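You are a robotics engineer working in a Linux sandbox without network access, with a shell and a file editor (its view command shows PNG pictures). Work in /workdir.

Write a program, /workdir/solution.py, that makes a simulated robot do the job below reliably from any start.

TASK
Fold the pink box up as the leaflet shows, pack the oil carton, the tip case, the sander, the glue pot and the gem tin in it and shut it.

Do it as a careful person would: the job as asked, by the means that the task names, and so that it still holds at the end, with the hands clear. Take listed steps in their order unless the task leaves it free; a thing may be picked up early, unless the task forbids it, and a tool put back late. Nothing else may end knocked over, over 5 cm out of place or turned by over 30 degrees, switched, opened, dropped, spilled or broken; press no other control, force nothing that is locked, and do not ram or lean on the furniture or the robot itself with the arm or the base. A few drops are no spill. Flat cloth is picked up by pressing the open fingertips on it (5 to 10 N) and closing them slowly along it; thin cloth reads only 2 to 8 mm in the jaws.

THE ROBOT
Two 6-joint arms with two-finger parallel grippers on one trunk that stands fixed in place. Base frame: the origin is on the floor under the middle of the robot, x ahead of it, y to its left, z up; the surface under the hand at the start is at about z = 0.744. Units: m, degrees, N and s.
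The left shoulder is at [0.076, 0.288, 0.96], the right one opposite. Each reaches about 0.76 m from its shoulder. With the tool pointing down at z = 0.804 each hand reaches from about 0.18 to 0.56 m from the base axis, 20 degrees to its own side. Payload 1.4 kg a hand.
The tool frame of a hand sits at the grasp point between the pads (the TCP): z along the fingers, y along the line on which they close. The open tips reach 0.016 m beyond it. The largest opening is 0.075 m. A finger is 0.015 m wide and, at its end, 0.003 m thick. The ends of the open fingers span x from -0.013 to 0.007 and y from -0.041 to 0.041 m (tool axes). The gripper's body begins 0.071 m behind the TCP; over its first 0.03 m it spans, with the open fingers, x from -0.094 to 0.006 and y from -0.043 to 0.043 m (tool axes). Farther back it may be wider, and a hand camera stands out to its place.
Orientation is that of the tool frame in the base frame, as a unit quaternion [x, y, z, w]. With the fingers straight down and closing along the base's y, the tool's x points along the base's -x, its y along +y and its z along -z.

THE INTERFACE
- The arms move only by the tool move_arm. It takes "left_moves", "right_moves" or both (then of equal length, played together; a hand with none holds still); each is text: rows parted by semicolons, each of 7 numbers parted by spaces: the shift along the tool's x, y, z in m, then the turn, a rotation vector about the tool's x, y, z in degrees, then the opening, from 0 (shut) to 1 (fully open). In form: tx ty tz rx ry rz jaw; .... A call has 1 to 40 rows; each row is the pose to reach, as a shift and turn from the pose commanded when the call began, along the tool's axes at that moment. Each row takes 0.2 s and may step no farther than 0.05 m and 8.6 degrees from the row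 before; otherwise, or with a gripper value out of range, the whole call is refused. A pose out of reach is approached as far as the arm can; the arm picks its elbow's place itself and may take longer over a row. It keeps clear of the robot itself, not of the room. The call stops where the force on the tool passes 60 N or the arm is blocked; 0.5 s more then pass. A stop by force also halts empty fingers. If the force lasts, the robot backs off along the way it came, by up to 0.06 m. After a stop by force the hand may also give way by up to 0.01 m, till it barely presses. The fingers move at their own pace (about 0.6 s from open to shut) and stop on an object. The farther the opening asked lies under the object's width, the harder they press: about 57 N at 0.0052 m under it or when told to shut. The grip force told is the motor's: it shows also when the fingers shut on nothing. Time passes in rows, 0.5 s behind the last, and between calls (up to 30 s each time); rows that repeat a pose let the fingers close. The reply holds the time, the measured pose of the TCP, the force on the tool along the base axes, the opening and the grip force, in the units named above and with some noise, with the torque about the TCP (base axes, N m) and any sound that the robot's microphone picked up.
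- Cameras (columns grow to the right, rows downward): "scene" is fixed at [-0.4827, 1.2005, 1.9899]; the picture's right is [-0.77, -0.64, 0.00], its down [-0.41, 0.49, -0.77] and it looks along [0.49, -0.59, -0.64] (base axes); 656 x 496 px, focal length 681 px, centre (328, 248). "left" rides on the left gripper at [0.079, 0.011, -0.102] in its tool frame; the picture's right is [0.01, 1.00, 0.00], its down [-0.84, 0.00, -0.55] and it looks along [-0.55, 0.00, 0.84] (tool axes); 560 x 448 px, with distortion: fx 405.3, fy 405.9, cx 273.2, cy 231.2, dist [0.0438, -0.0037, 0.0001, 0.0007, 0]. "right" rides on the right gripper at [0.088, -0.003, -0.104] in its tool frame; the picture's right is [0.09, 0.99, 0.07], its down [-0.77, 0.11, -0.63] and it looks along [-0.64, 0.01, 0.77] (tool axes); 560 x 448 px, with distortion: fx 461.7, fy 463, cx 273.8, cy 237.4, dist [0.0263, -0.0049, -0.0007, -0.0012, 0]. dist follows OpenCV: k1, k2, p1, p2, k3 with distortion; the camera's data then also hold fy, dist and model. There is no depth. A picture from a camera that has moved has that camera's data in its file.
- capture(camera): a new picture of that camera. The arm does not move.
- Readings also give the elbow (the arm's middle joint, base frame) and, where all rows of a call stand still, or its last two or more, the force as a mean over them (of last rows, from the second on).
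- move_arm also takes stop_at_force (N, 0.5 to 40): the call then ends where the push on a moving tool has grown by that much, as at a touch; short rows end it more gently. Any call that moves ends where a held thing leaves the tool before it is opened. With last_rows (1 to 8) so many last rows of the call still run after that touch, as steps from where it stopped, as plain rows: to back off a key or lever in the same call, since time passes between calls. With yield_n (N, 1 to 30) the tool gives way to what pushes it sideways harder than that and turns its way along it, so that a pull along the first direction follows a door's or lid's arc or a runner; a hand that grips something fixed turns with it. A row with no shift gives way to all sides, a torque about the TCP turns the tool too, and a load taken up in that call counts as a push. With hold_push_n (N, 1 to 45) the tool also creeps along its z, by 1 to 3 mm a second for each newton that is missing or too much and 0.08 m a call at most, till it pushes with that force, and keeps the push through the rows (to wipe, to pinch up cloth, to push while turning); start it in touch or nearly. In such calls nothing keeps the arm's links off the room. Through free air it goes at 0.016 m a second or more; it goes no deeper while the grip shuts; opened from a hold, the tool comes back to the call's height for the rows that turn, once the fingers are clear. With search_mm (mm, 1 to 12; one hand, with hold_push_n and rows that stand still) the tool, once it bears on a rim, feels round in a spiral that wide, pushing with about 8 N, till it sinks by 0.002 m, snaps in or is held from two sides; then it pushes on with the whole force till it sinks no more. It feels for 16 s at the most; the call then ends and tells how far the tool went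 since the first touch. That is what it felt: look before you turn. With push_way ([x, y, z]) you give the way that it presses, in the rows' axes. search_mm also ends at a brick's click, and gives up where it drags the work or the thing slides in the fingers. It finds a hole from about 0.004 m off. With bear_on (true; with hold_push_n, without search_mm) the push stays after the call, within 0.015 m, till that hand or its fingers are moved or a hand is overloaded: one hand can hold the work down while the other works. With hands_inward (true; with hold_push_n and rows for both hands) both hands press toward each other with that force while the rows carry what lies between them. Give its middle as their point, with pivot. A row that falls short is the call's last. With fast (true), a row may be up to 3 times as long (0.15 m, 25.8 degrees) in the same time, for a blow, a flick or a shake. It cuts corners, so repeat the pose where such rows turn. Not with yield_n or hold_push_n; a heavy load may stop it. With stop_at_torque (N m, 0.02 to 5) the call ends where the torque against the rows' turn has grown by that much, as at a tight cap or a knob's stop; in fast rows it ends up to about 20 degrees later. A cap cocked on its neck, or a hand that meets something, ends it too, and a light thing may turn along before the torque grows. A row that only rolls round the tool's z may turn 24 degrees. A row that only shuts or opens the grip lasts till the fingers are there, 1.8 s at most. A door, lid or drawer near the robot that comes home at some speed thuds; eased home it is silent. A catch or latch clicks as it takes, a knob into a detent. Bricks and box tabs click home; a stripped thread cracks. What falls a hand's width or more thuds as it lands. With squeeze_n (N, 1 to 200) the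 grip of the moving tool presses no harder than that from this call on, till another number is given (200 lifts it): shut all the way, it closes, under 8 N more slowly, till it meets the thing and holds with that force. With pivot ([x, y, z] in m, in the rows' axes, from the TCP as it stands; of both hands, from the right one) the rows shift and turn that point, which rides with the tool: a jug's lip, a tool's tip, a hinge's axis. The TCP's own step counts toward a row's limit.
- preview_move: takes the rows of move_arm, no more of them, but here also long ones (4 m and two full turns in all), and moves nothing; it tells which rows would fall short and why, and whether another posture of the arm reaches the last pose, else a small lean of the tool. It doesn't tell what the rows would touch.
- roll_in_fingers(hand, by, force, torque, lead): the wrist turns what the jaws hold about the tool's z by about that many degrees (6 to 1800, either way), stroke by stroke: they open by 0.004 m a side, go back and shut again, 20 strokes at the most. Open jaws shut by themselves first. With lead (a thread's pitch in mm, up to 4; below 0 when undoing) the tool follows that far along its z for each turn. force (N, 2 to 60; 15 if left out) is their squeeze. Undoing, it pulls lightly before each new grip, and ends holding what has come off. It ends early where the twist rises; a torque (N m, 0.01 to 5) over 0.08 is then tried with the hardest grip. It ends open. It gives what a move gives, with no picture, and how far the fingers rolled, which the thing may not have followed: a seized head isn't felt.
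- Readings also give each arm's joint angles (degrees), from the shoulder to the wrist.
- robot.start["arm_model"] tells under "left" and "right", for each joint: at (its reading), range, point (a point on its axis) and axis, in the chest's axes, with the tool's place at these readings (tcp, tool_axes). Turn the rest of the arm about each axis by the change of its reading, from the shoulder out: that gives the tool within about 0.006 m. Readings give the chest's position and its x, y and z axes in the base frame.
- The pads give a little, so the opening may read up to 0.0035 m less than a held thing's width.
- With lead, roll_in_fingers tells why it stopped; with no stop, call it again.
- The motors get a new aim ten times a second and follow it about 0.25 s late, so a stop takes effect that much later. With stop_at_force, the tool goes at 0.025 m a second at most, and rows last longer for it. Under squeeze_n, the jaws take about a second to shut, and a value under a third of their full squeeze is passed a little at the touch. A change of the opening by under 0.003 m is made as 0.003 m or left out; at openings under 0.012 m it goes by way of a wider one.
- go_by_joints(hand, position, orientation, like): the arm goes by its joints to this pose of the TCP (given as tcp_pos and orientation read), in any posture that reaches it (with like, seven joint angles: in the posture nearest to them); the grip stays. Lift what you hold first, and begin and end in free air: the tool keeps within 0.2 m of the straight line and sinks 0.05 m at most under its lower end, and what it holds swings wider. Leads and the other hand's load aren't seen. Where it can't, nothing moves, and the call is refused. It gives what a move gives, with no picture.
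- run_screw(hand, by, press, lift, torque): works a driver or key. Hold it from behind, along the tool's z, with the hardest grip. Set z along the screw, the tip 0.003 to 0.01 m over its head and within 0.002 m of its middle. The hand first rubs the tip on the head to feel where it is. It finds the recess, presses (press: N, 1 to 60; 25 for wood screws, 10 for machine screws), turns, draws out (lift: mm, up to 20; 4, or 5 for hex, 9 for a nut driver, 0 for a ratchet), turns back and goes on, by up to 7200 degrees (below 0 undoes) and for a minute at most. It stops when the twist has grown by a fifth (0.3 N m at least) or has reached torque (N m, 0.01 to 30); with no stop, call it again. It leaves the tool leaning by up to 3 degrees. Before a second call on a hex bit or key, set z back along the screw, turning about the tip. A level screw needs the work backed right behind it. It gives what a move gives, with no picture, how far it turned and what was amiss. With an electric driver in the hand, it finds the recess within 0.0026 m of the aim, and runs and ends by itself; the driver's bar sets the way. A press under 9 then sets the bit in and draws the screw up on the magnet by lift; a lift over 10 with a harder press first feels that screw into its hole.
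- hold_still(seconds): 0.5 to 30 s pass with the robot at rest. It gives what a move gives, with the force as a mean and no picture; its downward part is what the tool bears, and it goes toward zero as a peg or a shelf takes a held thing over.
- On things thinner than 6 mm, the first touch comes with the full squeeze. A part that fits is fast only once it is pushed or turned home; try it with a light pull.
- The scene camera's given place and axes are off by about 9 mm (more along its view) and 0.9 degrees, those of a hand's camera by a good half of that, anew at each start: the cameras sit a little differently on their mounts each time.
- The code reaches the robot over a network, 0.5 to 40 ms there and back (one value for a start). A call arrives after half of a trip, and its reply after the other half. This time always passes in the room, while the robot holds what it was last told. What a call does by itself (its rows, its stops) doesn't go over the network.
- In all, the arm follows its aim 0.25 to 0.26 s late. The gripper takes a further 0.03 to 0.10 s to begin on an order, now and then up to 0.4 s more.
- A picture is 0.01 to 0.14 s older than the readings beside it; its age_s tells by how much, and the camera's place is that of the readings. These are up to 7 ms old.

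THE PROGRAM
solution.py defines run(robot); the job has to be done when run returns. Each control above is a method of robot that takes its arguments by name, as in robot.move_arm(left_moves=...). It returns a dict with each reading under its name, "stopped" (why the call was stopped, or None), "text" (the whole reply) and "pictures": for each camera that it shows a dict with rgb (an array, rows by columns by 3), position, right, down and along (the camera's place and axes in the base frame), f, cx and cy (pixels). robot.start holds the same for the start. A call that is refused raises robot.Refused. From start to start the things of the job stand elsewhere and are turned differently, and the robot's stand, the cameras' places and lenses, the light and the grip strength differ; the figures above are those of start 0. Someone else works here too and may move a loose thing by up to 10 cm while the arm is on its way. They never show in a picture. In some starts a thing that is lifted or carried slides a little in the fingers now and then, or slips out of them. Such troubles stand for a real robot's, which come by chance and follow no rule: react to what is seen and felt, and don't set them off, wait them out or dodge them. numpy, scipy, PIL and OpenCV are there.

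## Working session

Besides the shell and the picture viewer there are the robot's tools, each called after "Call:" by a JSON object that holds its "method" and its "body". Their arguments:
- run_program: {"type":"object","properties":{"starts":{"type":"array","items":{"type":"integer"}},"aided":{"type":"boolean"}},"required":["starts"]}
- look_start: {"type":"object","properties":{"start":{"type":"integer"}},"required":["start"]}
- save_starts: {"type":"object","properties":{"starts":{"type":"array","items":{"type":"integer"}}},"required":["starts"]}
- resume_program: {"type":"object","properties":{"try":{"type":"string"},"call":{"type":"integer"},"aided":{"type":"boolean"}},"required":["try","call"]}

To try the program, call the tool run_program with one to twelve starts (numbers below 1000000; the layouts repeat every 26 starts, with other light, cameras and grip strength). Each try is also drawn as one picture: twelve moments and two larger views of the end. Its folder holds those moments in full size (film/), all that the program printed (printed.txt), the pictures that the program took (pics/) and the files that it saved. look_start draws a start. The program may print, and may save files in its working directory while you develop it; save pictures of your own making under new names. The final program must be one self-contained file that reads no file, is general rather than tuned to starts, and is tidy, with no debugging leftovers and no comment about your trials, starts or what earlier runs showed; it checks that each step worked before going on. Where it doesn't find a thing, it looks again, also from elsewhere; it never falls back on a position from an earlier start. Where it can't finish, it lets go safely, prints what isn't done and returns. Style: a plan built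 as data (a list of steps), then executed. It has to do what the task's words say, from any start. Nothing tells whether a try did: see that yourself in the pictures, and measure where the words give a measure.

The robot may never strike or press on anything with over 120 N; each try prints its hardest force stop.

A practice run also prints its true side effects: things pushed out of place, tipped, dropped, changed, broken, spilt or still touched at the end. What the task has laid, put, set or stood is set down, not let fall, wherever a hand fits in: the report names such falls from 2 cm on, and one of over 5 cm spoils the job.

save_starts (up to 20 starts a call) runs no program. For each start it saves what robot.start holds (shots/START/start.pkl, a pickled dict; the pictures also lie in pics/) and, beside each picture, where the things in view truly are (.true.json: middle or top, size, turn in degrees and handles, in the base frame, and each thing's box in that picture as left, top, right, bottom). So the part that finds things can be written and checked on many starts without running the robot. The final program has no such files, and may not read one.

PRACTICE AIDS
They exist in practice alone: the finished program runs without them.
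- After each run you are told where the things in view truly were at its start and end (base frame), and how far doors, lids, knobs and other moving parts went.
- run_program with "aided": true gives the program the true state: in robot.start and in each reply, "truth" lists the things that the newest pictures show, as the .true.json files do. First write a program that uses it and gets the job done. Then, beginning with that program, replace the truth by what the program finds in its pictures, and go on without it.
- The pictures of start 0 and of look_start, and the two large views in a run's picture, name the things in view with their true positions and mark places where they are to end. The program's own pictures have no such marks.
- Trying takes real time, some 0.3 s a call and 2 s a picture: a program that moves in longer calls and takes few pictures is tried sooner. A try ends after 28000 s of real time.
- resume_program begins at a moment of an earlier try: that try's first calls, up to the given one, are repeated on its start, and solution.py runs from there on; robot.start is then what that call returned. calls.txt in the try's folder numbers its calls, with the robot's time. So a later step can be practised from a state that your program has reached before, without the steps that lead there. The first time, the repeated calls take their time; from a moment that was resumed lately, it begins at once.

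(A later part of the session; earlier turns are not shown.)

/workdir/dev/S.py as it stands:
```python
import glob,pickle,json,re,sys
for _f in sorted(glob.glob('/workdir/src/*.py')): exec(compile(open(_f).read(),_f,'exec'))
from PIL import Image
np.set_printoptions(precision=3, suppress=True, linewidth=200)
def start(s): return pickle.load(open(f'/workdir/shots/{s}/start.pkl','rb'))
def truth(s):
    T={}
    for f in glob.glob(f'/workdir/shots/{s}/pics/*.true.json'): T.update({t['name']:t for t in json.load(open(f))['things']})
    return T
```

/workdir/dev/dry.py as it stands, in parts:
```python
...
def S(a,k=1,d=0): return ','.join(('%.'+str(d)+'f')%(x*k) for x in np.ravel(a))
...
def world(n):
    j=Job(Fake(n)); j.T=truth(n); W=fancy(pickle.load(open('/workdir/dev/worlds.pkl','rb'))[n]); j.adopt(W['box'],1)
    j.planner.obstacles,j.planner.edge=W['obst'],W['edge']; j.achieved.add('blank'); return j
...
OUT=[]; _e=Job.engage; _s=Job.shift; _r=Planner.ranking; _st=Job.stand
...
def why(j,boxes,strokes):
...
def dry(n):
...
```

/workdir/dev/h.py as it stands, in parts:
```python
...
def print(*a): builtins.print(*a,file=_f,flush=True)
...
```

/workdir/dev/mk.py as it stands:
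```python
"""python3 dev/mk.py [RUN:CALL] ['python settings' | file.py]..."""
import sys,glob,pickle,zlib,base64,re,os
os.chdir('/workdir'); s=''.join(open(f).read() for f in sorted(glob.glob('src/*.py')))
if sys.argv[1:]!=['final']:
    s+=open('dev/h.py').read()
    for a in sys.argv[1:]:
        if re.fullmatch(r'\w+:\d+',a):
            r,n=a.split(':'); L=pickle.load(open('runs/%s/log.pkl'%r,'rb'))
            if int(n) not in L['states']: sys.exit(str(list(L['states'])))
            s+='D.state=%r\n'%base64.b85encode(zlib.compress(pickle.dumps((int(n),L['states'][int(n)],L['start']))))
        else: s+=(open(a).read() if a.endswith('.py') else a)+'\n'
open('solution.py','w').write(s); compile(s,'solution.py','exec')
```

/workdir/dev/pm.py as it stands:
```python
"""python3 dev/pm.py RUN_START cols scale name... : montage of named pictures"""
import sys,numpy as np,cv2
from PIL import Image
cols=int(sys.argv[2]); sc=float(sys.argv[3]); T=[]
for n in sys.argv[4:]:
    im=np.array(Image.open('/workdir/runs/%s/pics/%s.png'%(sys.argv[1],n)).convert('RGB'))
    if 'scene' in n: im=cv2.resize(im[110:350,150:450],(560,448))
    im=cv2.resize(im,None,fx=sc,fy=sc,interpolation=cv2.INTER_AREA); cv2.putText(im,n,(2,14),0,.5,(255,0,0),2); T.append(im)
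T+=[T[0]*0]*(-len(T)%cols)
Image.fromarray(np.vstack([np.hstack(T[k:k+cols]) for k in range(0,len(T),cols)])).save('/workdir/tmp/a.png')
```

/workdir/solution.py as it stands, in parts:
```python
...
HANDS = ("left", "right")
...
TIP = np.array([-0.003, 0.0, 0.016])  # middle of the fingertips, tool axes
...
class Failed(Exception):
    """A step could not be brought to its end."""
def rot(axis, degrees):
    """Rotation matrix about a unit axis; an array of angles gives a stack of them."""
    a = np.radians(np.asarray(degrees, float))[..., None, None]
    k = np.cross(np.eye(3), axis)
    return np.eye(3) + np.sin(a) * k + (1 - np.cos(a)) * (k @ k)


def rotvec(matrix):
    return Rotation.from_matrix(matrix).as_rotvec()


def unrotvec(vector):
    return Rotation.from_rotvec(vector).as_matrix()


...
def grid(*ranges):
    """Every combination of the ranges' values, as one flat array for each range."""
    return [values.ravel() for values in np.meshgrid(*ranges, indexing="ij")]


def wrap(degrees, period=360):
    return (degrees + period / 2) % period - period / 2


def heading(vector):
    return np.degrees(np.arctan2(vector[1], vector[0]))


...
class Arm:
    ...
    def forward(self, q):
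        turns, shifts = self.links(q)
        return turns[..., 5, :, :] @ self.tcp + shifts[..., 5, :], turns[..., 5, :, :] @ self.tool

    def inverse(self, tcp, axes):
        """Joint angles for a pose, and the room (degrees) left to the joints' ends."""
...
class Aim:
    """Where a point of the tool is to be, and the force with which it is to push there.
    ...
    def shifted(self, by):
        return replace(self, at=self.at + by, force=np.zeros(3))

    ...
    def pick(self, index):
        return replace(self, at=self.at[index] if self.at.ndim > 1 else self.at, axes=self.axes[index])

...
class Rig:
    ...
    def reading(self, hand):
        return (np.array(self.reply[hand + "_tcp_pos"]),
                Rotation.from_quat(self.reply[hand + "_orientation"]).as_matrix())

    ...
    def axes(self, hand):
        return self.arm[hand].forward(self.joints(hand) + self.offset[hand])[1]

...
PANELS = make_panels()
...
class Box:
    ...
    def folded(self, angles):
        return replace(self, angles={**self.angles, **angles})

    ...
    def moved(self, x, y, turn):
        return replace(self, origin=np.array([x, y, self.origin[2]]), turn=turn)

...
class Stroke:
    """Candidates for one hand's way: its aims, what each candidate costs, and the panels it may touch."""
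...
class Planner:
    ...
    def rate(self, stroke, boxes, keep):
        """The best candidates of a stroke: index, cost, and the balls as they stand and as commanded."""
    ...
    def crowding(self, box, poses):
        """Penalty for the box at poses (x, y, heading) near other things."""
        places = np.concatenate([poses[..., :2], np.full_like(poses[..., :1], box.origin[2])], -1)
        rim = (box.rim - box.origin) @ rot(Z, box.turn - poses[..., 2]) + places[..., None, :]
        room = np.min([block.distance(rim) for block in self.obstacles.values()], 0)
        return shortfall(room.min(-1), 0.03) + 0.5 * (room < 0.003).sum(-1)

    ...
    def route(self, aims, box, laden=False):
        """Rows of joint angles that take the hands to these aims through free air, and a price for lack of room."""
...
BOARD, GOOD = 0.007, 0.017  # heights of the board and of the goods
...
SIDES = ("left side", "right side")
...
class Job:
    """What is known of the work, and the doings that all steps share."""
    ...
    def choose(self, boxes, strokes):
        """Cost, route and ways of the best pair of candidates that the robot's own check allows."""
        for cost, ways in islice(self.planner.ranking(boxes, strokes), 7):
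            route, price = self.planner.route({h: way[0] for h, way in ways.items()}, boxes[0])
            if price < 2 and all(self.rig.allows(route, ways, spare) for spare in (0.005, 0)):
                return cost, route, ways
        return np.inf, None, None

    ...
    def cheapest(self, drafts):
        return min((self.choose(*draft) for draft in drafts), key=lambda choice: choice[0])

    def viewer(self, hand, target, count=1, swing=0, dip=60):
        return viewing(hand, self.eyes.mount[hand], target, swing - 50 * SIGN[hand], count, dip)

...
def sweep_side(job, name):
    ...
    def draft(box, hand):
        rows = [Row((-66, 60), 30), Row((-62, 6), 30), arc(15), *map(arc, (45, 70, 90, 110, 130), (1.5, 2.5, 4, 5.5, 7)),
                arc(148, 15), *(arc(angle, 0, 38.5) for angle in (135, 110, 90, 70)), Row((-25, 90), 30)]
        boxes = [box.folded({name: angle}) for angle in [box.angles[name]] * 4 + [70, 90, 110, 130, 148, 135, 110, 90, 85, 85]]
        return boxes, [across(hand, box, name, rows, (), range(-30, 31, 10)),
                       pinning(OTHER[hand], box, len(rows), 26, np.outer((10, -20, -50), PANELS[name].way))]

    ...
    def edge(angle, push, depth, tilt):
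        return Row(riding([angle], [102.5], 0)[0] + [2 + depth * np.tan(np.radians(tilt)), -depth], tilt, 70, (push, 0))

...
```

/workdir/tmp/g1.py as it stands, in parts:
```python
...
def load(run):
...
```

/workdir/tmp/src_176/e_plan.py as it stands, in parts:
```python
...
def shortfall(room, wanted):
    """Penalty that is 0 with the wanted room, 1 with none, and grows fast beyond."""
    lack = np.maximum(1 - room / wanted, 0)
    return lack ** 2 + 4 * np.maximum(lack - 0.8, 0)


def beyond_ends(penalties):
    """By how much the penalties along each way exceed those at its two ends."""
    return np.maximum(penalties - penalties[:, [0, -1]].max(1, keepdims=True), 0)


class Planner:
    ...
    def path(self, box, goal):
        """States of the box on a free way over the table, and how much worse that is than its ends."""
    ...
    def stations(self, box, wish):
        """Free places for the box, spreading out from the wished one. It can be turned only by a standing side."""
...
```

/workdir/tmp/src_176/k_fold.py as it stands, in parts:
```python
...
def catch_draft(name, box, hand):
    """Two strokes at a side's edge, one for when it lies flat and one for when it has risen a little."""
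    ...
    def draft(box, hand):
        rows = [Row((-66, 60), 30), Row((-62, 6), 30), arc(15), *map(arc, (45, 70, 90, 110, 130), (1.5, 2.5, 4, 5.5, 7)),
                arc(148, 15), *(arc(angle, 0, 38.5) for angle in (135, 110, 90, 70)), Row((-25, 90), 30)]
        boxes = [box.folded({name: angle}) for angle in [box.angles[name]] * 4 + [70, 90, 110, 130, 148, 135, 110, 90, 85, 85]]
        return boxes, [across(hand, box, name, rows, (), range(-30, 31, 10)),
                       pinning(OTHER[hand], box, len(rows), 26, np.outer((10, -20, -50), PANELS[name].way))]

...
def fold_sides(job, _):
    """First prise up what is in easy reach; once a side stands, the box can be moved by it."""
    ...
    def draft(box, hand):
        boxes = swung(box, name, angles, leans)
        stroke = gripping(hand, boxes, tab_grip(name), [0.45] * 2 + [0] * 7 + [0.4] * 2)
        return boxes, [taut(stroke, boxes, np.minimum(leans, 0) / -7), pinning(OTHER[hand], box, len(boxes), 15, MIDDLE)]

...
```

View /workdir/runs/176_start254/film.png

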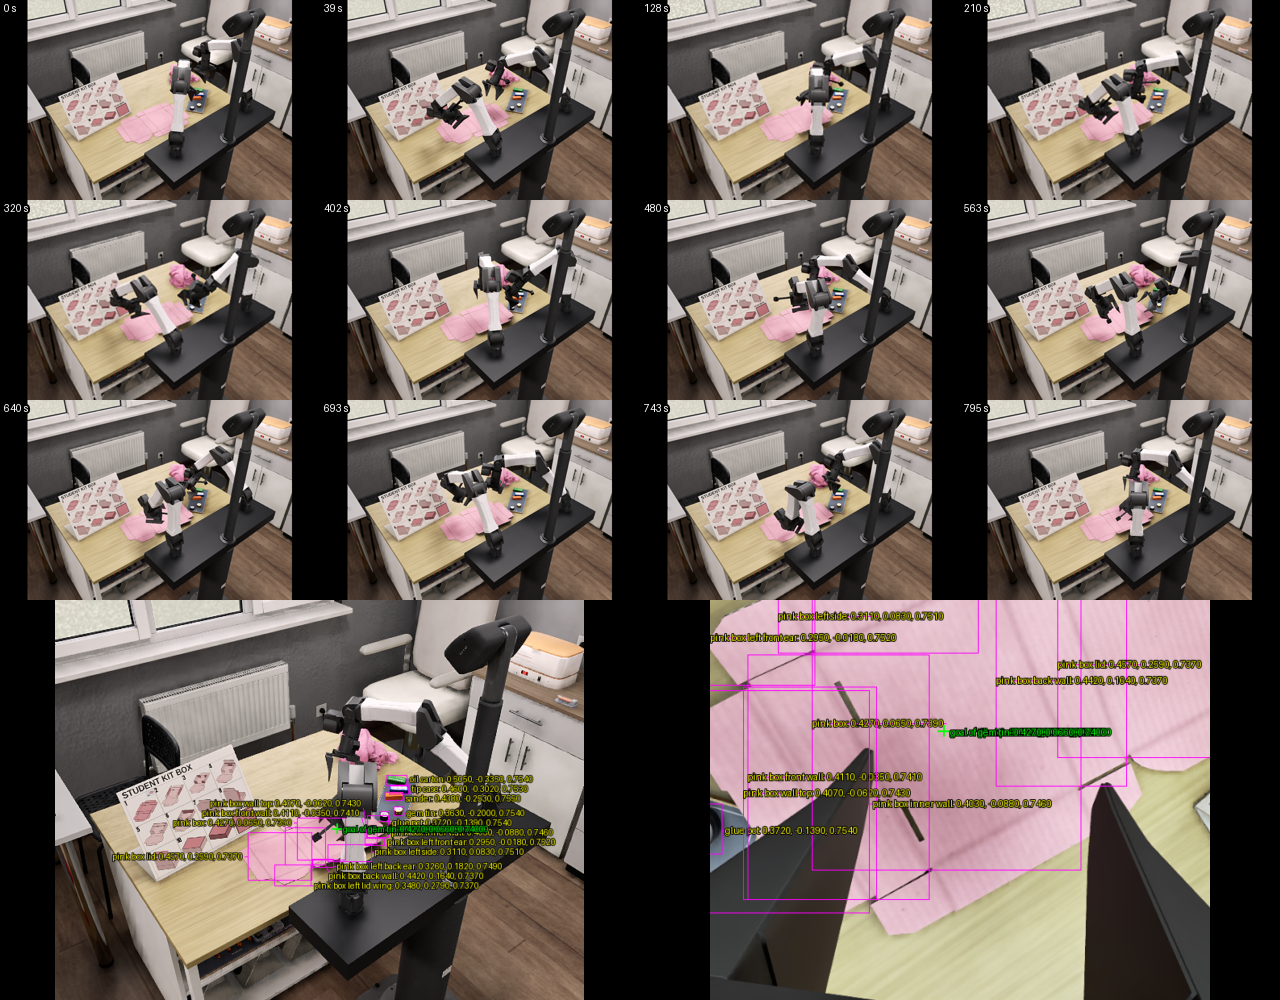

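```bash
cd /workdir && sed -n '103,118p' src/k_fold.py; sed -n '/    def route/,$p' src/e_plan.py; grep -n "BODY\b\|USABLE =\|LOAD =" src/e_plan.py | cut -c1-200; python3 dev/mk.py ''; cat > tmp/r7.py <<'E'
import sys; exec(open('/workdir/dev/dry.py').read())
j=world(20); print(j.box.origin,j.box.turn); j.box=j.box.moved(.427,.065,81).folded({'left side':31})
def stand(job,draft,station):
    for box in [job.box,*job.planner.stations(job.box,station)]:
        print(S(box.origin[:2],100),'%.0f'%box.turn,['%.1f'%job.choose(*draft(box,h))[0] for h in HANDS])
    for h in HANDS:
        try: why(job,*draft(job.box,h))
        except StopIteration: pass
    raise Failed('x')
Job.stand=stand
print([ (name,j.cheapest(catch_draft(name, j.box, h) for h in HANDS)[0]) for name in SIDES])
try: fold_sides(j,'')
except Failed: pass
E
timeout 100 python3 tmp/r7.py; cp tmp/final_176.py solution.py;  ls runs/176_start255/pics/*.png | xargs -n1 basename | sort -n | awk -F_ '{ if ($2!="scene.png" && p=="scene.png" && $1==n+1) printf "%s ",$0; p=$2; n=$1}'
```

```text
def fold_sides(job, _):
    """First prise up what is in easy reach; once a side stands, the box can be moved by it."""
    costs = {name: job.cheapest(catch_draft(name, job.box, h) for h in HANDS)[0] for name in SIDES if job.box.angles[name] <= 20}
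    easy = [name for name, cost in costs.items() if cost < 1]
    raised = [name for name in SIDES if 20 < job.box.angles[name] <= 76]
    if easy:
        catch_side(job, easy[-1])
    elif raised:
        sweep_side(job, raised[0])
    elif costs:
        catch_side(job, min(costs, key=costs.get))
    return all(job.box.angles[name] > 76 for name in SIDES)


def swung(box, name, angles, leans):
    """States of the box with a tab at these angles, and the lid leaning forward by so much more."""
    def route(self, aims, box, laden=False):
        """Rows of joint angles that take the hands to these aims through free air, and a price for lack of room."""
        rig = self.rig
        ends = np.array([[rig.arm[h].inverse(*a.get(h, rig.aim[h]).pose)[0] for h in HANDS] for a in ({}, aims)])
        moving = np.ptp(ends, axis=0).max(1, keepdims=True) > 0

        def curve(bulges, count):
            s = np.linspace(0, 1, count)[:, None, None]
            bulge = (1 - s) * bulges[:, :1] + s * bulges[:, 1:]
            return ends[0] + s * (ends[1] - ends[0]) + 4 * s * (1 - s) * bulge

        def price(bulges):
            q = curve(bulges, 26)
            balls = [rig.arm[h].balls(q[:, :, k], max(rig.aim[h].jaw, aims.get(h, rig.aim[h]).jaw))
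                     for k, h in enumerate(HANDS)]
            bad, touching = shortfall(self.gap(*balls), 0.04), 0
            for k, h in enumerate(HANDS):
                if h in aims:
                    (low, high), room = rig.arm[h].limits.T, self.clearance(balls[k], box)
                    if laden:
                        tcp, axes = rig.arm[h].forward(q[:, :, k])
                        load = tcp[:, :, None] + self.LOAD @ np.swapaxes(axes, 2, 3)
                        room = np.concatenate([room, self.clearance(load, box, radii=0.02)], 2)
                        touching += 0.3 * beyond_ends(tcp[..., 2])  # a load is carried low
                    bad += shortfall(np.minimum(q[:, :, k] - low, high - q[:, :, k]).min(-1), 5)
                    bad += shortfall(room.min(-1), 0.025)
                    touching += beyond_ends(shortfall(room, 0.006)).max(-1)
            return (beyond_ends(bad) + touching).sum(1)

        best, spreads = np.zeros((1, 2, 2, 6)), np.geomspace(36, 5, 10) if laden else np.geomspace(16, 5, 6)
        for spread in spreads if price(best)[0] > 0.02 else ():
            tries = best + spread * moving * self.random.normal(size=(60, 2, 2, 6)) * np.linspace(0, 1, 60)[:, None, None, None]
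            best = tries[[np.argmin(price(tries) + (tries ** 2).sum((1, 2, 3)) / 2e4)]]
        fine = curve(best, 200)[0]
        way = np.r_[0, np.cumsum((np.abs(np.diff(fine, axis=0)) / [6, 7, 7, 8, 8, 8]).max((1, 2)))]
        eased = (1 - np.cos(np.linspace(0, np.pi, int(way[-1] * 1.2) + 4))) / 2
        return fine[np.minimum(np.searchsorted(way, eased * way[-1]), 199)], price(best)[0]
29:    BODY = [Block(np.eye(3), np.zeros(3), np.array(low), np.array(high)) for low, high in (
32:    USABLE = 6.0  # highest cost of a way that may be taken
34:    LOAD = TIP + np.outer((-0.03, 0, 0.03), X) - 0.008 * Z  # middles of the balls around a held thing
49:        for block in (*self.BODY, *(b for n, b in self.obstacles.items() if n not in touches),
74:            body = np.min([block.distance(balls[-1][1]) - Arm.RADII for block in self.BODY], (0, 2))
[0.43  0.09  0.739] 83.3387991376079
[('left side', np.float64(0.1475580398265229)), ('right side', inf)]
43,6 81 ['1.2', 'inf']
36,12 81 ['inf', 'inf']
40,22 81 ['inf', 'inf']
34,24 81 ['inf', 'inf']
42,10 81 ['4.0', 'inf']
40,30 81 ['inf', 'inf']
34,12 81 ['inf', 'inf']
34,30 81 ['inf', 'inf']
42,16 81 ['5.5', 'inf']
34,18 81 ['inf', 'inf']
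42,30 81 ['inf', 'inf']
40,10 81 ['inf', 'inf']
32,10 81 ['inf', 'inf']
34,30 81 ['inf', 'inf']
42,22 81 ['inf', 'inf']
32,20 81 ['inf', 'inf']
42,10 81 ['4.0', 'inf']
38,30 81 ['inf', 'inf']
38,18 81 ['inf', 'inf']
32,30 81 ['inf', 'inf']
32,10 81 ['inf', 'inf']
42,30 81 ['inf', 'inf']
38,10 81 ['inf', 'inf']
42,20 81 ['5.5', 'inf']
32,22 81 ['inf', 'inf']
42,8 81 ['4.0', 'inf']
32,10 81 ['inf', 'inf']
38,30 81 ['inf', 'inf']
32,30 81 ['inf', 'inf']
38,20 81 ['inf', 'inf']
42,30 81 ['inf', 'inf']
32,18 81 ['inf', 'inf']
42,8 81 ['4.0', 'inf']
32,30 81 ['inf', 'inf']
32,10 81 ['inf', 'inf']
42,20 81 ['5.5', 'inf']
38,10 81 ['inf', 'inf']
42,30 81 ['inf', 'inf']
36,22 81 ['inf', 'inf']
36,30 81 ['inf', 'inf']
42,8 81 ['4.0', 'inf']
32,10 81 ['inf', 'inf']
42,18 81 ['5.5', 'inf']
32,20 81 ['inf', 'inf']
32,30 81 ['inf', 'inf']
42,30 81 ['inf', 'inf']
36,10 81 ['inf', 'inf']
42,8 81 ['4.0', 'inf']
38,30 81 ['inf', 'inf']
36,18 81 ['inf', 'inf']
42,20 81 ['5.5', 'inf']
32,30 81 ['inf', 'inf']
32,10 81 ['inf', 'inf']
42,30 81 ['inf', 'inf']
32,20 81 ['inf', 'inf']
42,8 81 ['4.0', 'inf']
36,10 81 ['inf', 'inf']
42,18 81 ['5.5', 'inf']
36,30 81 ['inf', 'inf']
32,30 81 ['inf', 'inf']
32,10 81 ['inf', 'inf']
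cost 1.22
    left z 0.5,-0.2,-0.9 x 0.2,1.0,-0.2 room 22 J3 @1 clear 7 ball34 @1 body 7 @1
    right z 0.2,0.3,-0.9 x -0.5,-0.8,-0.3 room 22 J0 @0 clear 45 ball9 @2 body 83 @0
    gap 65 @9
703_right.png 732_right.png 810_right.png 929_right.png 1046_right.png 1167_right.png 
```

```bash
cd /workdir && sed -n '26,84p' src/e_plan.py; sed -n '/    def overhang/,/    def route/p' src/e_plan.py; sed -n '/^def across/,/^$/p;/^def sliding/,/^$/p' src/i_strokes.py; grep -n "def standing" -A3 src/d_box.py; sed -n '/^== left side/,/^== right front/p' runs/172_start246/log.txt | cut -c1-110 | head -30; ls runs/176_start255/pics/*.png | xargs -n1 basename | sort -n | awk -F_ '$1>728 && $1<770' | tr '\n' ' '; sed -n '700,735p' runs/176_start255/calls.txt | awk '{printf "%s:%.1f:%s ", $1,$2-p,substr($4,1,4); p=$2}'
```

```text
class Planner:
    """Chooses poses and routes that keep the arms clear of each other, the box and the room."""

    BODY = [Block(np.eye(3), np.zeros(3), np.array(low), np.array(high)) for low, high in (
        ((-0.13, -0.4, 0.86), (0.14, 0.4, 0.93)), ((-0.08, -0.08, 0), (0.08, 0.08, 1.8)),
        ((0, 0.25, 0.92), (0.17, 0.35, 1.05)), ((0, -0.35, 0.92), (0.17, -0.25, 1.05)))]
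    USABLE = 6.0  # highest cost of a way that may be taken
    WANTED = np.where(np.arange(len(Arm.RADII)) < Arm.FINGERS, 0.008, 0.02)
    LOAD = TIP + np.outer((-0.03, 0, 0.03), X) - 0.008 * Z  # middles of the balls around a held thing

    def __init__(self, rig):
        self.rig, self.obstacles, self.table = rig, {}, TABLE
        self.edge = 0, 0  # of the table: how far ahead of the robot it runs, and its slope
        self.shunned = []  # hands and joint angles with which a move has come to grief
        self.random = np.random.default_rng(0)

    def clearance(self, balls, box, touches=(), radii=Arm.RADII):
        """Free room around each ball."""
        room = balls[..., 2] - self.table
        for name in touches:
            room = np.minimum(room, (box.slab(name) if name in PANELS else self.obstacles[name]).distance(balls))
        if touches:
            room[..., Arm.RADII < 0.009] = 1
        for block in (*self.BODY, *(b for n, b in self.obstacles.items() if n not in touches),
                      *(box.slab(name) for name in PANELS if name not in touches)):
            room = np.minimum(room, block.distance(balls))
        return room - radii

    @staticmethod
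    def gap(first, second):
        """Least room between two arms' balls."""
        big = (Arm.RADII > 0.007) | (Arm.RADII < 0.0035)
        a, b, radii = first[..., big, :], second[..., big, :], Arm.RADII[big]
        squares = (a * a).sum(-1)[..., None] + (b * b).sum(-1)[..., None, :] - 2 * a @ np.swapaxes(b, -1, -2)
        return (np.sqrt(np.abs(squares)) - radii[:, None] - radii).min((-1, -2))

    def rate(self, stroke, boxes, keep):
        """The best candidates of a stroke: index, cost, and the balls as they stand and as commanded."""
        arm = self.rig.arm[stroke.hand]
        q, room = map(np.array, zip(*(arm.inverse(*aim.pose) for aim in stroke.aims)))
        cost = stroke.cost + shortfall(room.min(0), 10) + (((q[0] - self.rig.joints(stroke.hand)) / 500) ** 2).sum(1)
        cost += sum(np.exp(-(((q[0] - joints) / 35) ** 2).sum(1)) for hand, joints in self.shunned if hand == stroke.hand)
        best = np.argsort(cost + 0.3 * self.random.random(len(cost)))[:np.clip((cost < cost.min() + 2).sum(), keep, 800)]
        cost, worst, balls = cost[best], 0, []
        for joints, aim, box in zip(q[:, best], (aim.pick(best) for aim in stroke.aims), stroke.boxes or boxes):
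            led = joints + arm.strain(joints, aim.at, aim.force) - self.rig.offset[stroke.hand]
            balls.append([arm.balls(joints, aim.jaw), arm.balls(led, aim.jaw) - arm.shift])
            ends = np.minimum(led - arm.limits[:, 0], arm.limits[:, 1] - led).min(-1)
            body = np.min([block.distance(balls[-1][1]) - Arm.RADII for block in self.BODY], (0, 2))
            near = shortfall(self.clearance(balls[-1][0], box, stroke.touches), self.WANTED + stroke.margin).max(-1)
            worst = np.maximum(worst, near + shortfall(ends, 4) + shortfall(body, 0.03))
        order = np.argsort(cost + worst)[:keep]
        return best[order], (cost + worst)[order], np.moveaxis(np.array(balls, np.float32), 2, 0)[order]

    def ranking(self, boxes, strokes):
        """Costs and ways of the usable pairs of two strokes' candidates, the best first."""
        index, cost, balls = self.rate(strokes[0], boxes, 12)
        if cost[0] > self.USABLE:
            return
    def overhang(self, places, least=0.064):
        """Penalty for the box's middle near the table's edge."""
        return shortfall(places[..., 0] - self.edge[0] - self.edge[1] * places[..., 1] - least, 0.03)

    def crowding(self, box, poses):
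        """Penalty for the box at poses (x, y, heading) near other things."""
        places = np.concatenate([poses[..., :2], np.full_like(poses[..., :1], box.origin[2])], -1)
        rim = (box.rim - box.origin) @ rot(Z, box.turn - poses[..., 2]) + places[..., None, :]
        room = np.min([block.distance(rim) for block in self.obstacles.values()], 0)
        return shortfall(room.min(-1), 0.03) + 0.5 * (room < 0.003).sum(-1)

    def path(self, box, goal):
        """States of the box on a free way over the table, and how much worse that is than its ends."""
        ends = np.array([[*b.origin[:2], b.turn] for b in (box, goal)])
        s = np.linspace(0, 1, 9)[:, None]
        bulges = np.c_[tuple(grid((0, -0.03, 0.03, -0.06, 0.06), (0, -0.03, 0.03, 0.06), (0, -12, 12)))]
        poses = ends[0] + s * (ends[1] - ends[0]) + 4 * s * (1 - s) * bulges[:, None]
        price = beyond_ends(self.crowding(box, poses) + self.overhang(poses, 0.025)).max(1)
        best = np.argmin(price + np.abs(bulges) @ [2, 2, 0.005])
        return [box.moved(*pose) for pose in poses[best]], price[best]

    def stations(self, box, wish):
        """Free places for the box, spreading out from the wished one. It can be turned only by a standing side."""
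        turns = range(-60, 81, 10) if box.standing else [box.turn]
        poses = np.c_[tuple(grid(np.arange(0.3, 0.53, 0.02), np.arange(0, 0.31, 0.02), turns))]
        bad, scale = self.crowding(box, poses) + self.overhang(poses), np.array([0.04, 0.07, 20])
        score = np.linalg.norm((poses - wish) / scale, axis=1) + 4 * bad + 100 * (bad > 0.7)
        for _ in range(60):
            best = np.argmin(score)
            if score[best] < 100 and self.path(box, box.moved(*poses[best]))[1] < 1.5:
                yield box.moved(*poses[best])
            score += 3 * np.exp(-(((poses - poses[best]) / scale) ** 2).sum(1))

    def route(self, aims, box, laden=False):
def sliding(hand, boxes):
    """Open fingertips press on the flat blank and take it along."""
    azimuth, tilt, roll = grid(range(-180, 180, 10), (0, 10, 20, 30, 45), (0, 180))
    force = 4.5 * unit(boxes[-1].origin - boxes[0].origin) - 12 * Z
    aims = [Aim(box.place("floor", [0.04, 0, CARD / 2]), attitude(azimuth, tilt, roll), 1, force) for box in boxes]
    aims[2] = replace(aims[2], force=force * Z)
    for k, height in ((0, 0.07), (1, 0.012), (-2, 0.012), (-1, 0.07)):
        aims[k] = aims[k].shifted(height * Z)
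    return Stroke(hand, aims, (tilt / 100) ** 2, tuple(PANELS))

def across(hand, box, name, rows, touches, leans, yaws=(0,), places=(0,)):
    """The hand works square to one of the floor's creases, with the jaws opening across it."""
    along, lean, yaw, flip = grid(places, leans, yaws, (90, -90))
    frame, aims = rot(Z, box.turn + heading(-PANELS[name].way)), []
    for row in rows:
        axes = frame @ rot(Z, yaw) @ rot(Y, -row.tilt) @ rot(X, lean) @ rot(Z, flip) @ DOWN
        at = box.place("floor", PANELS[name].crease) + np.outer(along, frame[:, 1]) + frame[:, ::2] @ row.place / 1000
        inner = axes[..., 1] * np.sign(axes[..., 1] @ frame[:, 0])[:, None]
        aims.append(Aim(at - inner * row.finger * row.gap / 2000, axes, row.gap / 1000 / OPENING, frame[:, ::2] @ row.push))
    return Stroke(hand, aims, (lean / max(leans) / 2) ** 2 + (yaw / 40) ** 2 + (along / 0.08) ** 2, (name, "floor", *touches))

123:    def standing(self):
124-        return [side for side in HANDS if self.angles[side + " side"] > 60]
125-
126-    def moved(self, x, y, turn):
== left side and right side #49 t33 cpu12
 > catch_draft #53
  .stand right -,0.0 rej0 1s
  glance v28 0.98 (436,81,-4)  
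    at -0,3,2 \
  glance v31 0.93 (437,80,-4)  RS=3/?
    at 2,3,2 \
  glance v34 0.95 (437,80,-4)  RS=39/?
  look v37 0.90 (437,80,-4)  
 > catch_draft #81
  .stand left 0.0,- rej0 1s
  glance v40 0.87 (438,80,-4)  
    at -1,-2,1 \
  glance v43 0.83 (438,80,-4)  
    at -1,-2,1 \
  glance v46 0.82 (438,81,-4)  LS=3/?
    at 2,-2,2 \
  glance v49 0.88 (438,80,-4)  LS=29/?
  look v52 0.93 (439,82,-4)  
 > sweep_side #113
  .stand left 0.0,- rej0 1s
  glance v55 0.90 (438,83,-4)  
  look v58 0.94 (439,82,-4)  LS=85/? LFE=-9/? LBE=-9/?
 > sweep_side #136
  .stand right -,0.0 rej0 1s
  glance v61 0.92 (439,81,-4)  
  look v64 0.97 (439,82,-4)  RS=83/? RFE=-6/? RBE=-5/?
== right front ear #160 t197 cpu35
729_left.png 730_right.png 731_scene.png 732_right.png 743_left.png 744_right.png 745_scene.png 753_left.png 754_right.png 755_scene.png 759_left.png 760_right.png 761_scene.png 765_left.png 766_right.png 767_scene.png 700:951.4:prev 701:5.6:move 702:0.0:capt 703:0.0:capt 704:0.0:capt 705:0.1:capt 706:1.5:move 707:1.2:move 708:1.2:move 709:2.9:move 710:1.7:move 711:1.7:move 712:0.7:move 713:2.4:prev 714:3.8:move 715:2.5:move 716:0.0:capt 717:0.0:capt 718:0.0:capt 719:0.8:move 720:0.8:go_b 721:0.7:go_b 722:1.5:move 723:1.3:move 724:0.7:go_b 725:0.8:go_b 726:0.0:capt 727:0.0:capt 728:0.0:capt 729:0.6:prev 730:0.0:prev 731:4.3:move 732:0.0:capt 733:0.0:capt 734:0.1:capt 735:0.3:prev 
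```

```bash
cd /workdir; python3 dev/mk.py ''; python3 dev/pm.py 176_start255 3 0.9 731_scene 732_right 745_scene 744_right 761_scene 760_right; cat > tmp/r8.py <<'E'
import sys; exec(open('/workdir/dev/dry.py').read())
j=world(21); print('edge',j.planner.edge)
def cam(f):
    d=json.load(open('/workdir/runs/176_start255/pics/%s.json'%f)); return np.array(d['position']),np.array([d['right'],d['down'],d['along']]).T
p0,R0=cam('000_right'); t0,T0=j.rig.reading('right'); m=((p0-t0)@T0,T0.T@R0); A=j.rig.arm['right']; P={}
for f in ('732_right','744_right'):
    p,R=cam(f); T=unrotvec(rotvec(R@m[1].T)); t=p-T@m[0]; P[f]=Aim(t+T@TIP,T,0); print(f,S(t,1000),'z',S(T[:,2],1,2),'x',S(T[:,0],1,2),'q',S(A.inverse(t,T)[0]))
j.box=j.box.folded({**dict.fromkeys(PANELS,90),'floor':0,'back wall':48,'lid':43,'flap':65}); j.achieved.add('front wall'); j.planner.obstacles['board'].high[2]=BOARD
o=P['744_right']; turn=wrap(heading(o.axes[:,1]),180); c=o.at-rot(Z,turn)@[.029,-.043,0]; j.box=j.box.moved(c[0],c[1],turn); print('box',S(c,1000),turn)
a=P['732_right']; j.rig.aim['right']=a.shifted(a.axes@[-.025,0,-.015]); s=j.viewer('left',j.box.origin); i=j.planner.rate(s,[j.box],1)[0][0]; j.rig.aim['left']=s.aims[0].pick(i)
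for _ in range(5):
    r,p=j.planner.route({'right':o},j.box,True); T,R=A.forward(r[:,1]); T=T+R@TIP
    print('%.2f'%p,len(r),'vmax %.2f'%(np.linalg.norm(np.diff(T,axis=0),axis=1).max()/.2),*[S(t-j.planner.table*Z,100) for t in T[::3]])
E
timeout 100 python3 tmp/r8.py; cat > tmp/r7.py <<'E'
import sys; exec(open('/workdir/dev/dry.py').read())
j=world(20); j.box=j.box.moved(.427,.065,81).folded({'left side':31}); _a=across
print([(x,y,'%.1f'%j.planner.crowding(j.box,np.array([x,y,81]))) for x in (.42,.44,.46) for y in (.06,.08,.1)])
def stand(job,draft,station):
    global across
    for yaws in ((0,),(-15,15),(-30,30),(-45,45)):
      for tilt in (30,22):
        across=lambda h,b,n,rows,t,l: _a(h,b,n,[r._replace(tilt=tilt) if hasattr(r,'_replace') else replace(r,tilt=tilt) for r in rows],t,l,yaws)
        print(yaws,tilt,['%.1f'%job.choose(*draft(job.box.moved(x,.07,81),'left'))[0] for x in (.40,.41,.42,.43,.44)])
    raise Failed('x')
Job.stand=stand
try: fold_sides(j,'')
except Failed: pass
E
timeout 100 python3 tmp/r7.py; cp tmp/final_176.py solution.py
```

```text
edge (np.float64(0.23200000000000012), np.float64(-0.12000000000000005))
732_right 345,-175,858 z 0.29,0.11,-0.95 x -0.74,-0.61,-0.29 q 26,8,125,29,92,-12
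744_right 377,125,877 z 0.17,0.25,-0.95 x -0.26,-0.92,-0.29 q 55,59,39,64,89,-19
box 366,182,863 -17.349902252279264
0.00 18 vmax 0.17 37,-16,12 35,-13,10 32,-4,7 32,4,8 35,10,10 37,13,11
0.00 18 vmax 0.18 37,-16,12 36,-13,11 33,-4,11 33,5,11 35,11,11 37,13,11
0.00 17 vmax 0.15 37,-16,12 35,-13,12 33,-7,11 32,2,10 35,9,10 38,13,11
0.00 18 vmax 0.18 37,-16,12 37,-12,11 35,-2,10 34,4,9 35,9,9 38,12,11
0.00 17 vmax 0.20 37,-16,12 37,-11,12 36,-0,12 35,10,11 35,14,11 38,13,11
[(0.42, 0.06, '3.3'), (0.42, 0.08, '0.6'), (0.42, 0.1, '0.2'), (0.44, 0.06, '4.8'), (0.44, 0.08, '3.8'), (0.44, 0.1, '3.8'), (0.46, 0.06, '5.8'), (0.46, 0.08, '5.8'), (0.46, 0.1, '5.8')]
(0,) 30 ['inf', 'inf', '4.0', '1.1', '0.4']
(0,) 22 ['1.1', '0.4', '0.2', '0.1', '0.1']
(-15, 15) 30 ['5.7', '1.7', '0.6', '0.3', '0.3']
(-15, 15) 22 ['0.6', '0.3', '0.3', '0.3', '0.3']
(-30, 30) 30 ['5.7', '1.8', '1.3', '1.0', '0.7']
(-30, 30) 22 ['1.2', '1.0', '0.8', '0.7', '0.7']
(-45, 45) 30 ['3.6', '3.0', '1.9', '1.6', '1.6']
(-45, 45) 22 ['2.4', '2.1', '1.6', '1.5', '1.4']
```

View /workdir/tmp/a.png

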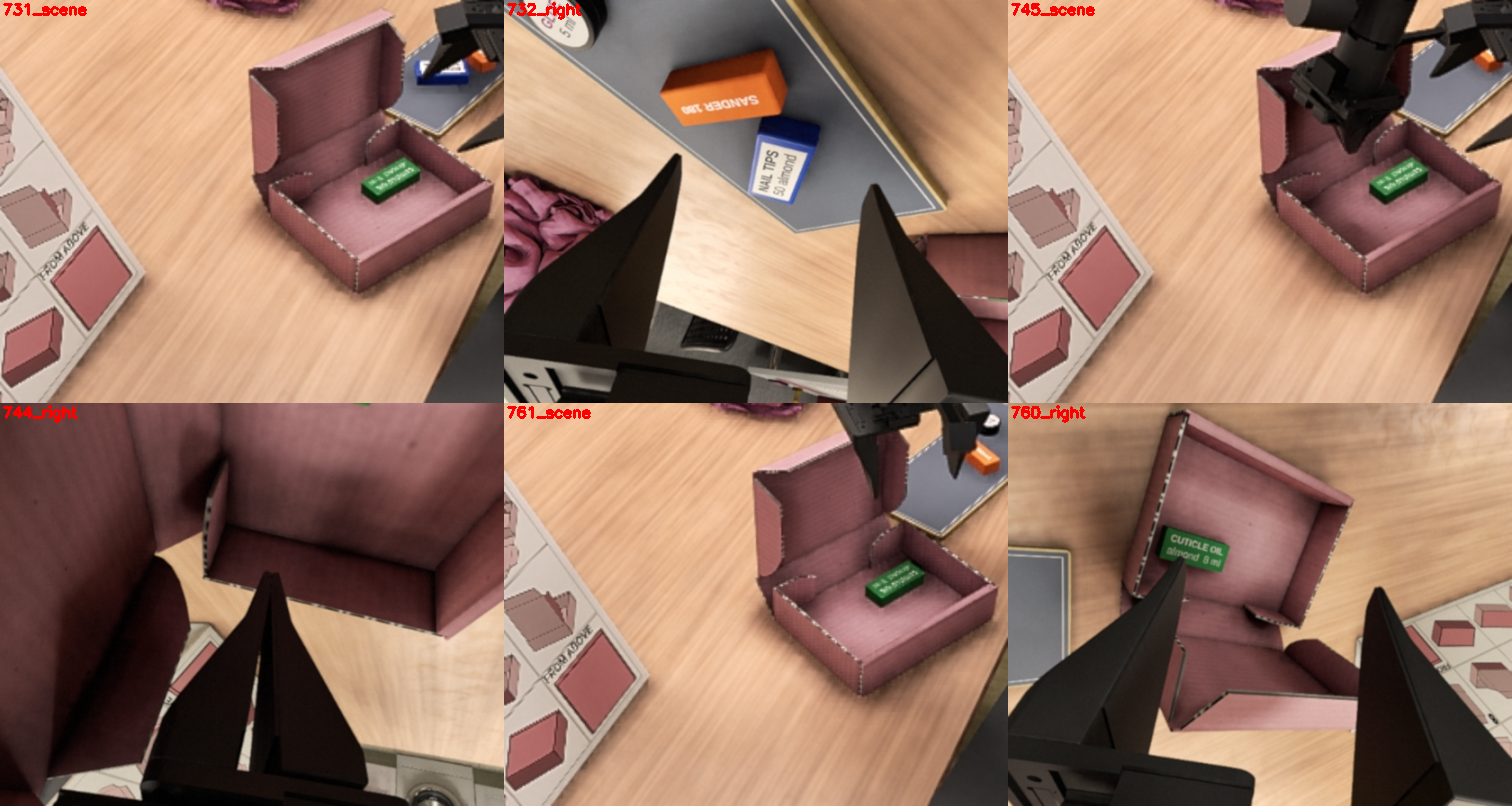

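```bash
cd /workdir && python3 dev/mk.py ''; sed -i 's/\[.029,-.043,0\]/[.029,.04,0]/; s/T\[::3\]/T[::len(T)\/\/8]/' tmp/r8.py; timeout 100 python3 tmp/r8.py | tail -6; grep -n "def beyond_ends" -A4 src/e_plan.py; grep -n "class Row" -A10 src/i_strokes.py; python3 - <<'E'
import sys; sys.path.insert(0,'dev'); from ed import *
sub('e','''                        touching += 0.3 * beyond_ends(tcp[..., 2])  # a load is carried low
''','''                        touching += 0.3 * (beyond_ends(tcp[..., 2]) + beyond_ends(shortfall(self.inland(tcp), 0.15)))
''')
sub('e','''through free air, and a price for lack of room."""''','''through free air, and a price for lack of room.

        A load is carried slowly, low and away from the table's edge."""''')
sub('e','int(way[-1] * 1.2) + 4','int(way[-1] * (2 if laden else 1.2)) + 4')
sub('e','''    def overhang(self''','''    def inland(self, places):
        """How far places lie from the table's edge."""
        return places[..., 0] - self.edge[0] - self.edge[1] * places[..., 1]

    def overhang(self''')
sub('e','shortfall(places[..., 0] - self.edge[0] - self.edge[1] * places[..., 1] - least, 0.03)','shortfall(self.inland(places) - least, 0.03)')
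E
python3 dev/mk.py ''; timeout 100 python3 tmp/r8.py | tail -5; cp tmp/final_176.py solution.py
```

```text
box 341,103,863 -17.349902252279264
0.00 18 vmax 0.19 37,-16,12 36,-15,11 34,-13,9 30,-8,8 29,-1,8 32,4,9 34,9,10 37,12,11 38,13,11
0.00 19 vmax 0.17 37,-16,12 36,-16,10 33,-15,8 30,-11,7 31,-5,9 32,1,10 34,6,11 36,10,11 37,12,11 38,13,11
0.36 20 vmax 0.38 37,-16,12 38,-16,11 41,-16,10 46,-14,8 52,-10,7 55,-1,10 54,10,18 45,18,25 40,17,18 38,14,12
0.00 18 vmax 0.18 37,-16,12 36,-14,10 33,-11,7 29,-6,6 31,-1,8 33,4,9 36,9,10 37,12,11 38,13,11
0.00 18 vmax 0.20 37,-16,12 35,-14,11 31,-11,9 26,-6,8 26,-3,8 29,1,8 33,6,9 36,10,10 38,13,11
21:def beyond_ends(penalties):
22-    """By how much the penalties along each way exceed those at its two ends."""
23-    return np.maximum(penalties - penalties[:, [0, -1]].max(1, keepdims=True), 0)
24-
25-
170:class Row:
171-    """A fingertip's place (mm) and push (N), inward and up from one of the floor's creases."""
172-
173-    place: tuple
174-    tilt: float
175-    gap: float = 0
176-    push: tuple = (0, 0)
177-    finger: int = -1  # -1 for the outer one, 1 for the inner
178-
179-
180-def across(hand, box, name, rows, touches, leans, yaws=(0,), places=(0,)):
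0.23 27 vmax 0.10 37,-16,12 36,-14,12 35,-10,13 34,-4,14 34,0,14 36,5,13 37,9,12 38,11,12 38,13,11
0.07 31 vmax 0.12 37,-16,12 37,-15,12 38,-13,12 36,-9,12 34,-3,11 34,2,11 35,6,11 36,9,11 37,12,11 38,13,11 38,13,11
0.36 32 vmax 0.25 37,-16,12 38,-16,11 43,-15,9 50,-12,7 55,-2,10 53,11,20 42,19,24 39,15,14
0.32 29 vmax 0.26 37,-16,12 37,-16,11 40,-15,10 43,-13,8 47,-9,7 50,-2,10 49,9,19 42,16,23 39,15,15 38,13,11
0.38 27 vmax 0.16 37,-16,12 37,-15,13 39,-13,16 39,-9,20 38,-3,21 34,4,16 34,9,12 36,12,11 38,13,11
```

```bash
cd /workdir && python3 - <<'E'
import sys; sys.path.insert(0,'dev'); from ed import *
sub('i','leans, yaws=(0,), places=(0,)):','leans, yaws=(0,), places=(0,), steeper=(0,)):')
sub('i','along, lean, yaw, flip = grid(places, leans, yaws, (90, -90))','along, lean, yaw, flip, steep = grid(places, leans, yaws, (90, -90), steeper)')
sub('i','rot(Y, -row.tilt) @ rot(X, lean)','rot(Y, steep - row.tilt) @ rot(X, lean)')
sub('i','''    return Stroke(hand, aims, (lean / max(leans) / 2) ** 2 + (yaw / 40) ** 2 + (along / 0.08) ** 2, (name, "floor", *touches))''',
'''    cost = (lean / max(leans) / 2) ** 2 + (yaw / 40) ** 2 + (along / 0.08) ** 2 + steep / 20
    return Stroke(hand, aims, cost, (name, "floor", *touches))''')
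sub('k','rows, (), range(-30, 31, 10)),','rows, (), range(-30, 31, 10), steeper=(0, 5, 10)),')
sub('e','np.geomspace(36, 5, 10) if laden','np.geomspace(30, 3, 13) if laden')
E
python3 dev/mk.py ''; cat > tmp/r7.py <<'E'
import sys; exec(open('/workdir/dev/dry.py').read())
j=world(20); j.box=j.box.moved(.427,.065,81).folded({'left side':31}); _st=Job.stand
def stand(job,draft,station):
    print(['%.1f'%job.choose(*draft(job.box.moved(x,.07,81),'left'))[0] for x in (.40,.41,.42,.43,.44)]); why(job,*draft(job.box,'left')); Job.stand=_st
    return _st(job,draft,station)
Job.stand=stand
print([fold_sides(j,'') for _ in range(3)],*OUT)
E
(timeout 60 python3 tmp/r7.py; timeout 60 python3 tmp/r8.py | tail -5) & timeout 70 python3 tmp/r3.py | cut -c1-170; wait; python3 dev/mk.py final; cp solution.py tmp/final_177.py; rm -rf tmp/src_177; cp -r src tmp/src_177; diff tmp/final_176.py solution.py | grep -c '^>'
```

```text
['1.1', '0.8', '0.6', '0.5', '0.4']
cost 0.49
    left z 0.4,-0.2,-0.9 x 0.2,1.0,-0.2 room 26 J3 @1 clear 21 ball34 @1 body 21 @1
    right z 0.0,0.3,-0.9 x -0.5,-0.8,-0.3 room 21 J0 @0 clear 45 ball22 @2 body 83 @0
    gap 45 @8
[False, False, True] [42,10,81 l0.0] l0.6 [34,6,10 l0.1] r0.7 r1.0
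0.34 29 vmax 0.21 37,-16,12 37,-16,11 40,-16,9 45,-13,8 49,-6,11 50,3,18 45,12,23 40,16,21 39,15,15 38,13,11
0.30 29 vmax 0.16 37,-16,12 37,-18,11 37,-22,10 38,-19,13 38,-11,17 37,-3,20 36,5,20 37,10,17 38,12,14 38,13,11
0.28 26 vmax 0.14 37,-16,12 37,-15,13 36,-13,15 36,-9,17 34,-2,17 33,6,15 33,11,12 35,13,11 38,13,11
0.28 32 vmax 0.19 37,-16,12 37,-18,9 38,-22,5 44,-19,6 48,-8,12 46,4,20 40,14,22 38,14,14
0.08 28 vmax 0.13 37,-16,12 36,-14,11 35,-9,11 34,-1,12 34,4,13 35,8,13 35,11,13 36,12,12 38,13,12 38,13,11
17
multiprocessing.pool.RemoteTraceback: 
"""
Traceback (most recent call last):
  File "/workdir/tmp/r3.py", line 10, in go
    c,w=next(j.planner.ranking([j.box]*8,[packing(h,g,j.box,free_slots(j,g)),j.viewer(OTHER[h],j.box.origin,8)])); forget(j,k)
                                                            ~~~~~~~~~~^^^^^
  File "/workdir/src/l_pack.py", line 12, in free_slots
    good = job.goods[name]
           ~~~~~~~~~^^^^^^
TypeError: unhashable type: 'Good'
"""

The above exception was the direct cause of the following exception:

Traceback (most recent call last):
  File "/workdir/tmp/r3.py", line 16, in <module>
    import multiprocessing as mp; mp.Pool(2).map(go,[(222,(.361,.1,-20),k,'right') for k in GOODS[:4]]+[(211,(.397,.082,-49),'sander','right'),(231,(.32,.163,-30),'tip case','right')],1)
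                                  ~~~~~~~~~~~~~~^^^^^^^^^^^^^^^^^^^^^^^^^^^^^^^^^^^^^^^^^^^^^^^^^^^^^^^^^^^^^^^^^^^^^^^^^^^^^^^^^^^^^^^^^^^^^^^^^^^^^^^^^^^^^^^^^^^^^^^^^^^^^^^^^^^^^^^^^^
TypeError: unhashable type: 'Good'
```

Call:
{"method": "save_starts", "body": {"starts": [0]}}

```text
shots/0: start.pkl, pics/000_scene.true.json, pics/000_right.true.json, pics/000_left.true.json
```

```bash
cd /workdir && cmp solution.py tmp/final_177.py && echo same && python3 -c "import ast;ast.parse(open('solution.py').read());print('ok')" && wc solution.py
```

```text
same
ok
  2314  15291 119340 solution.py
```

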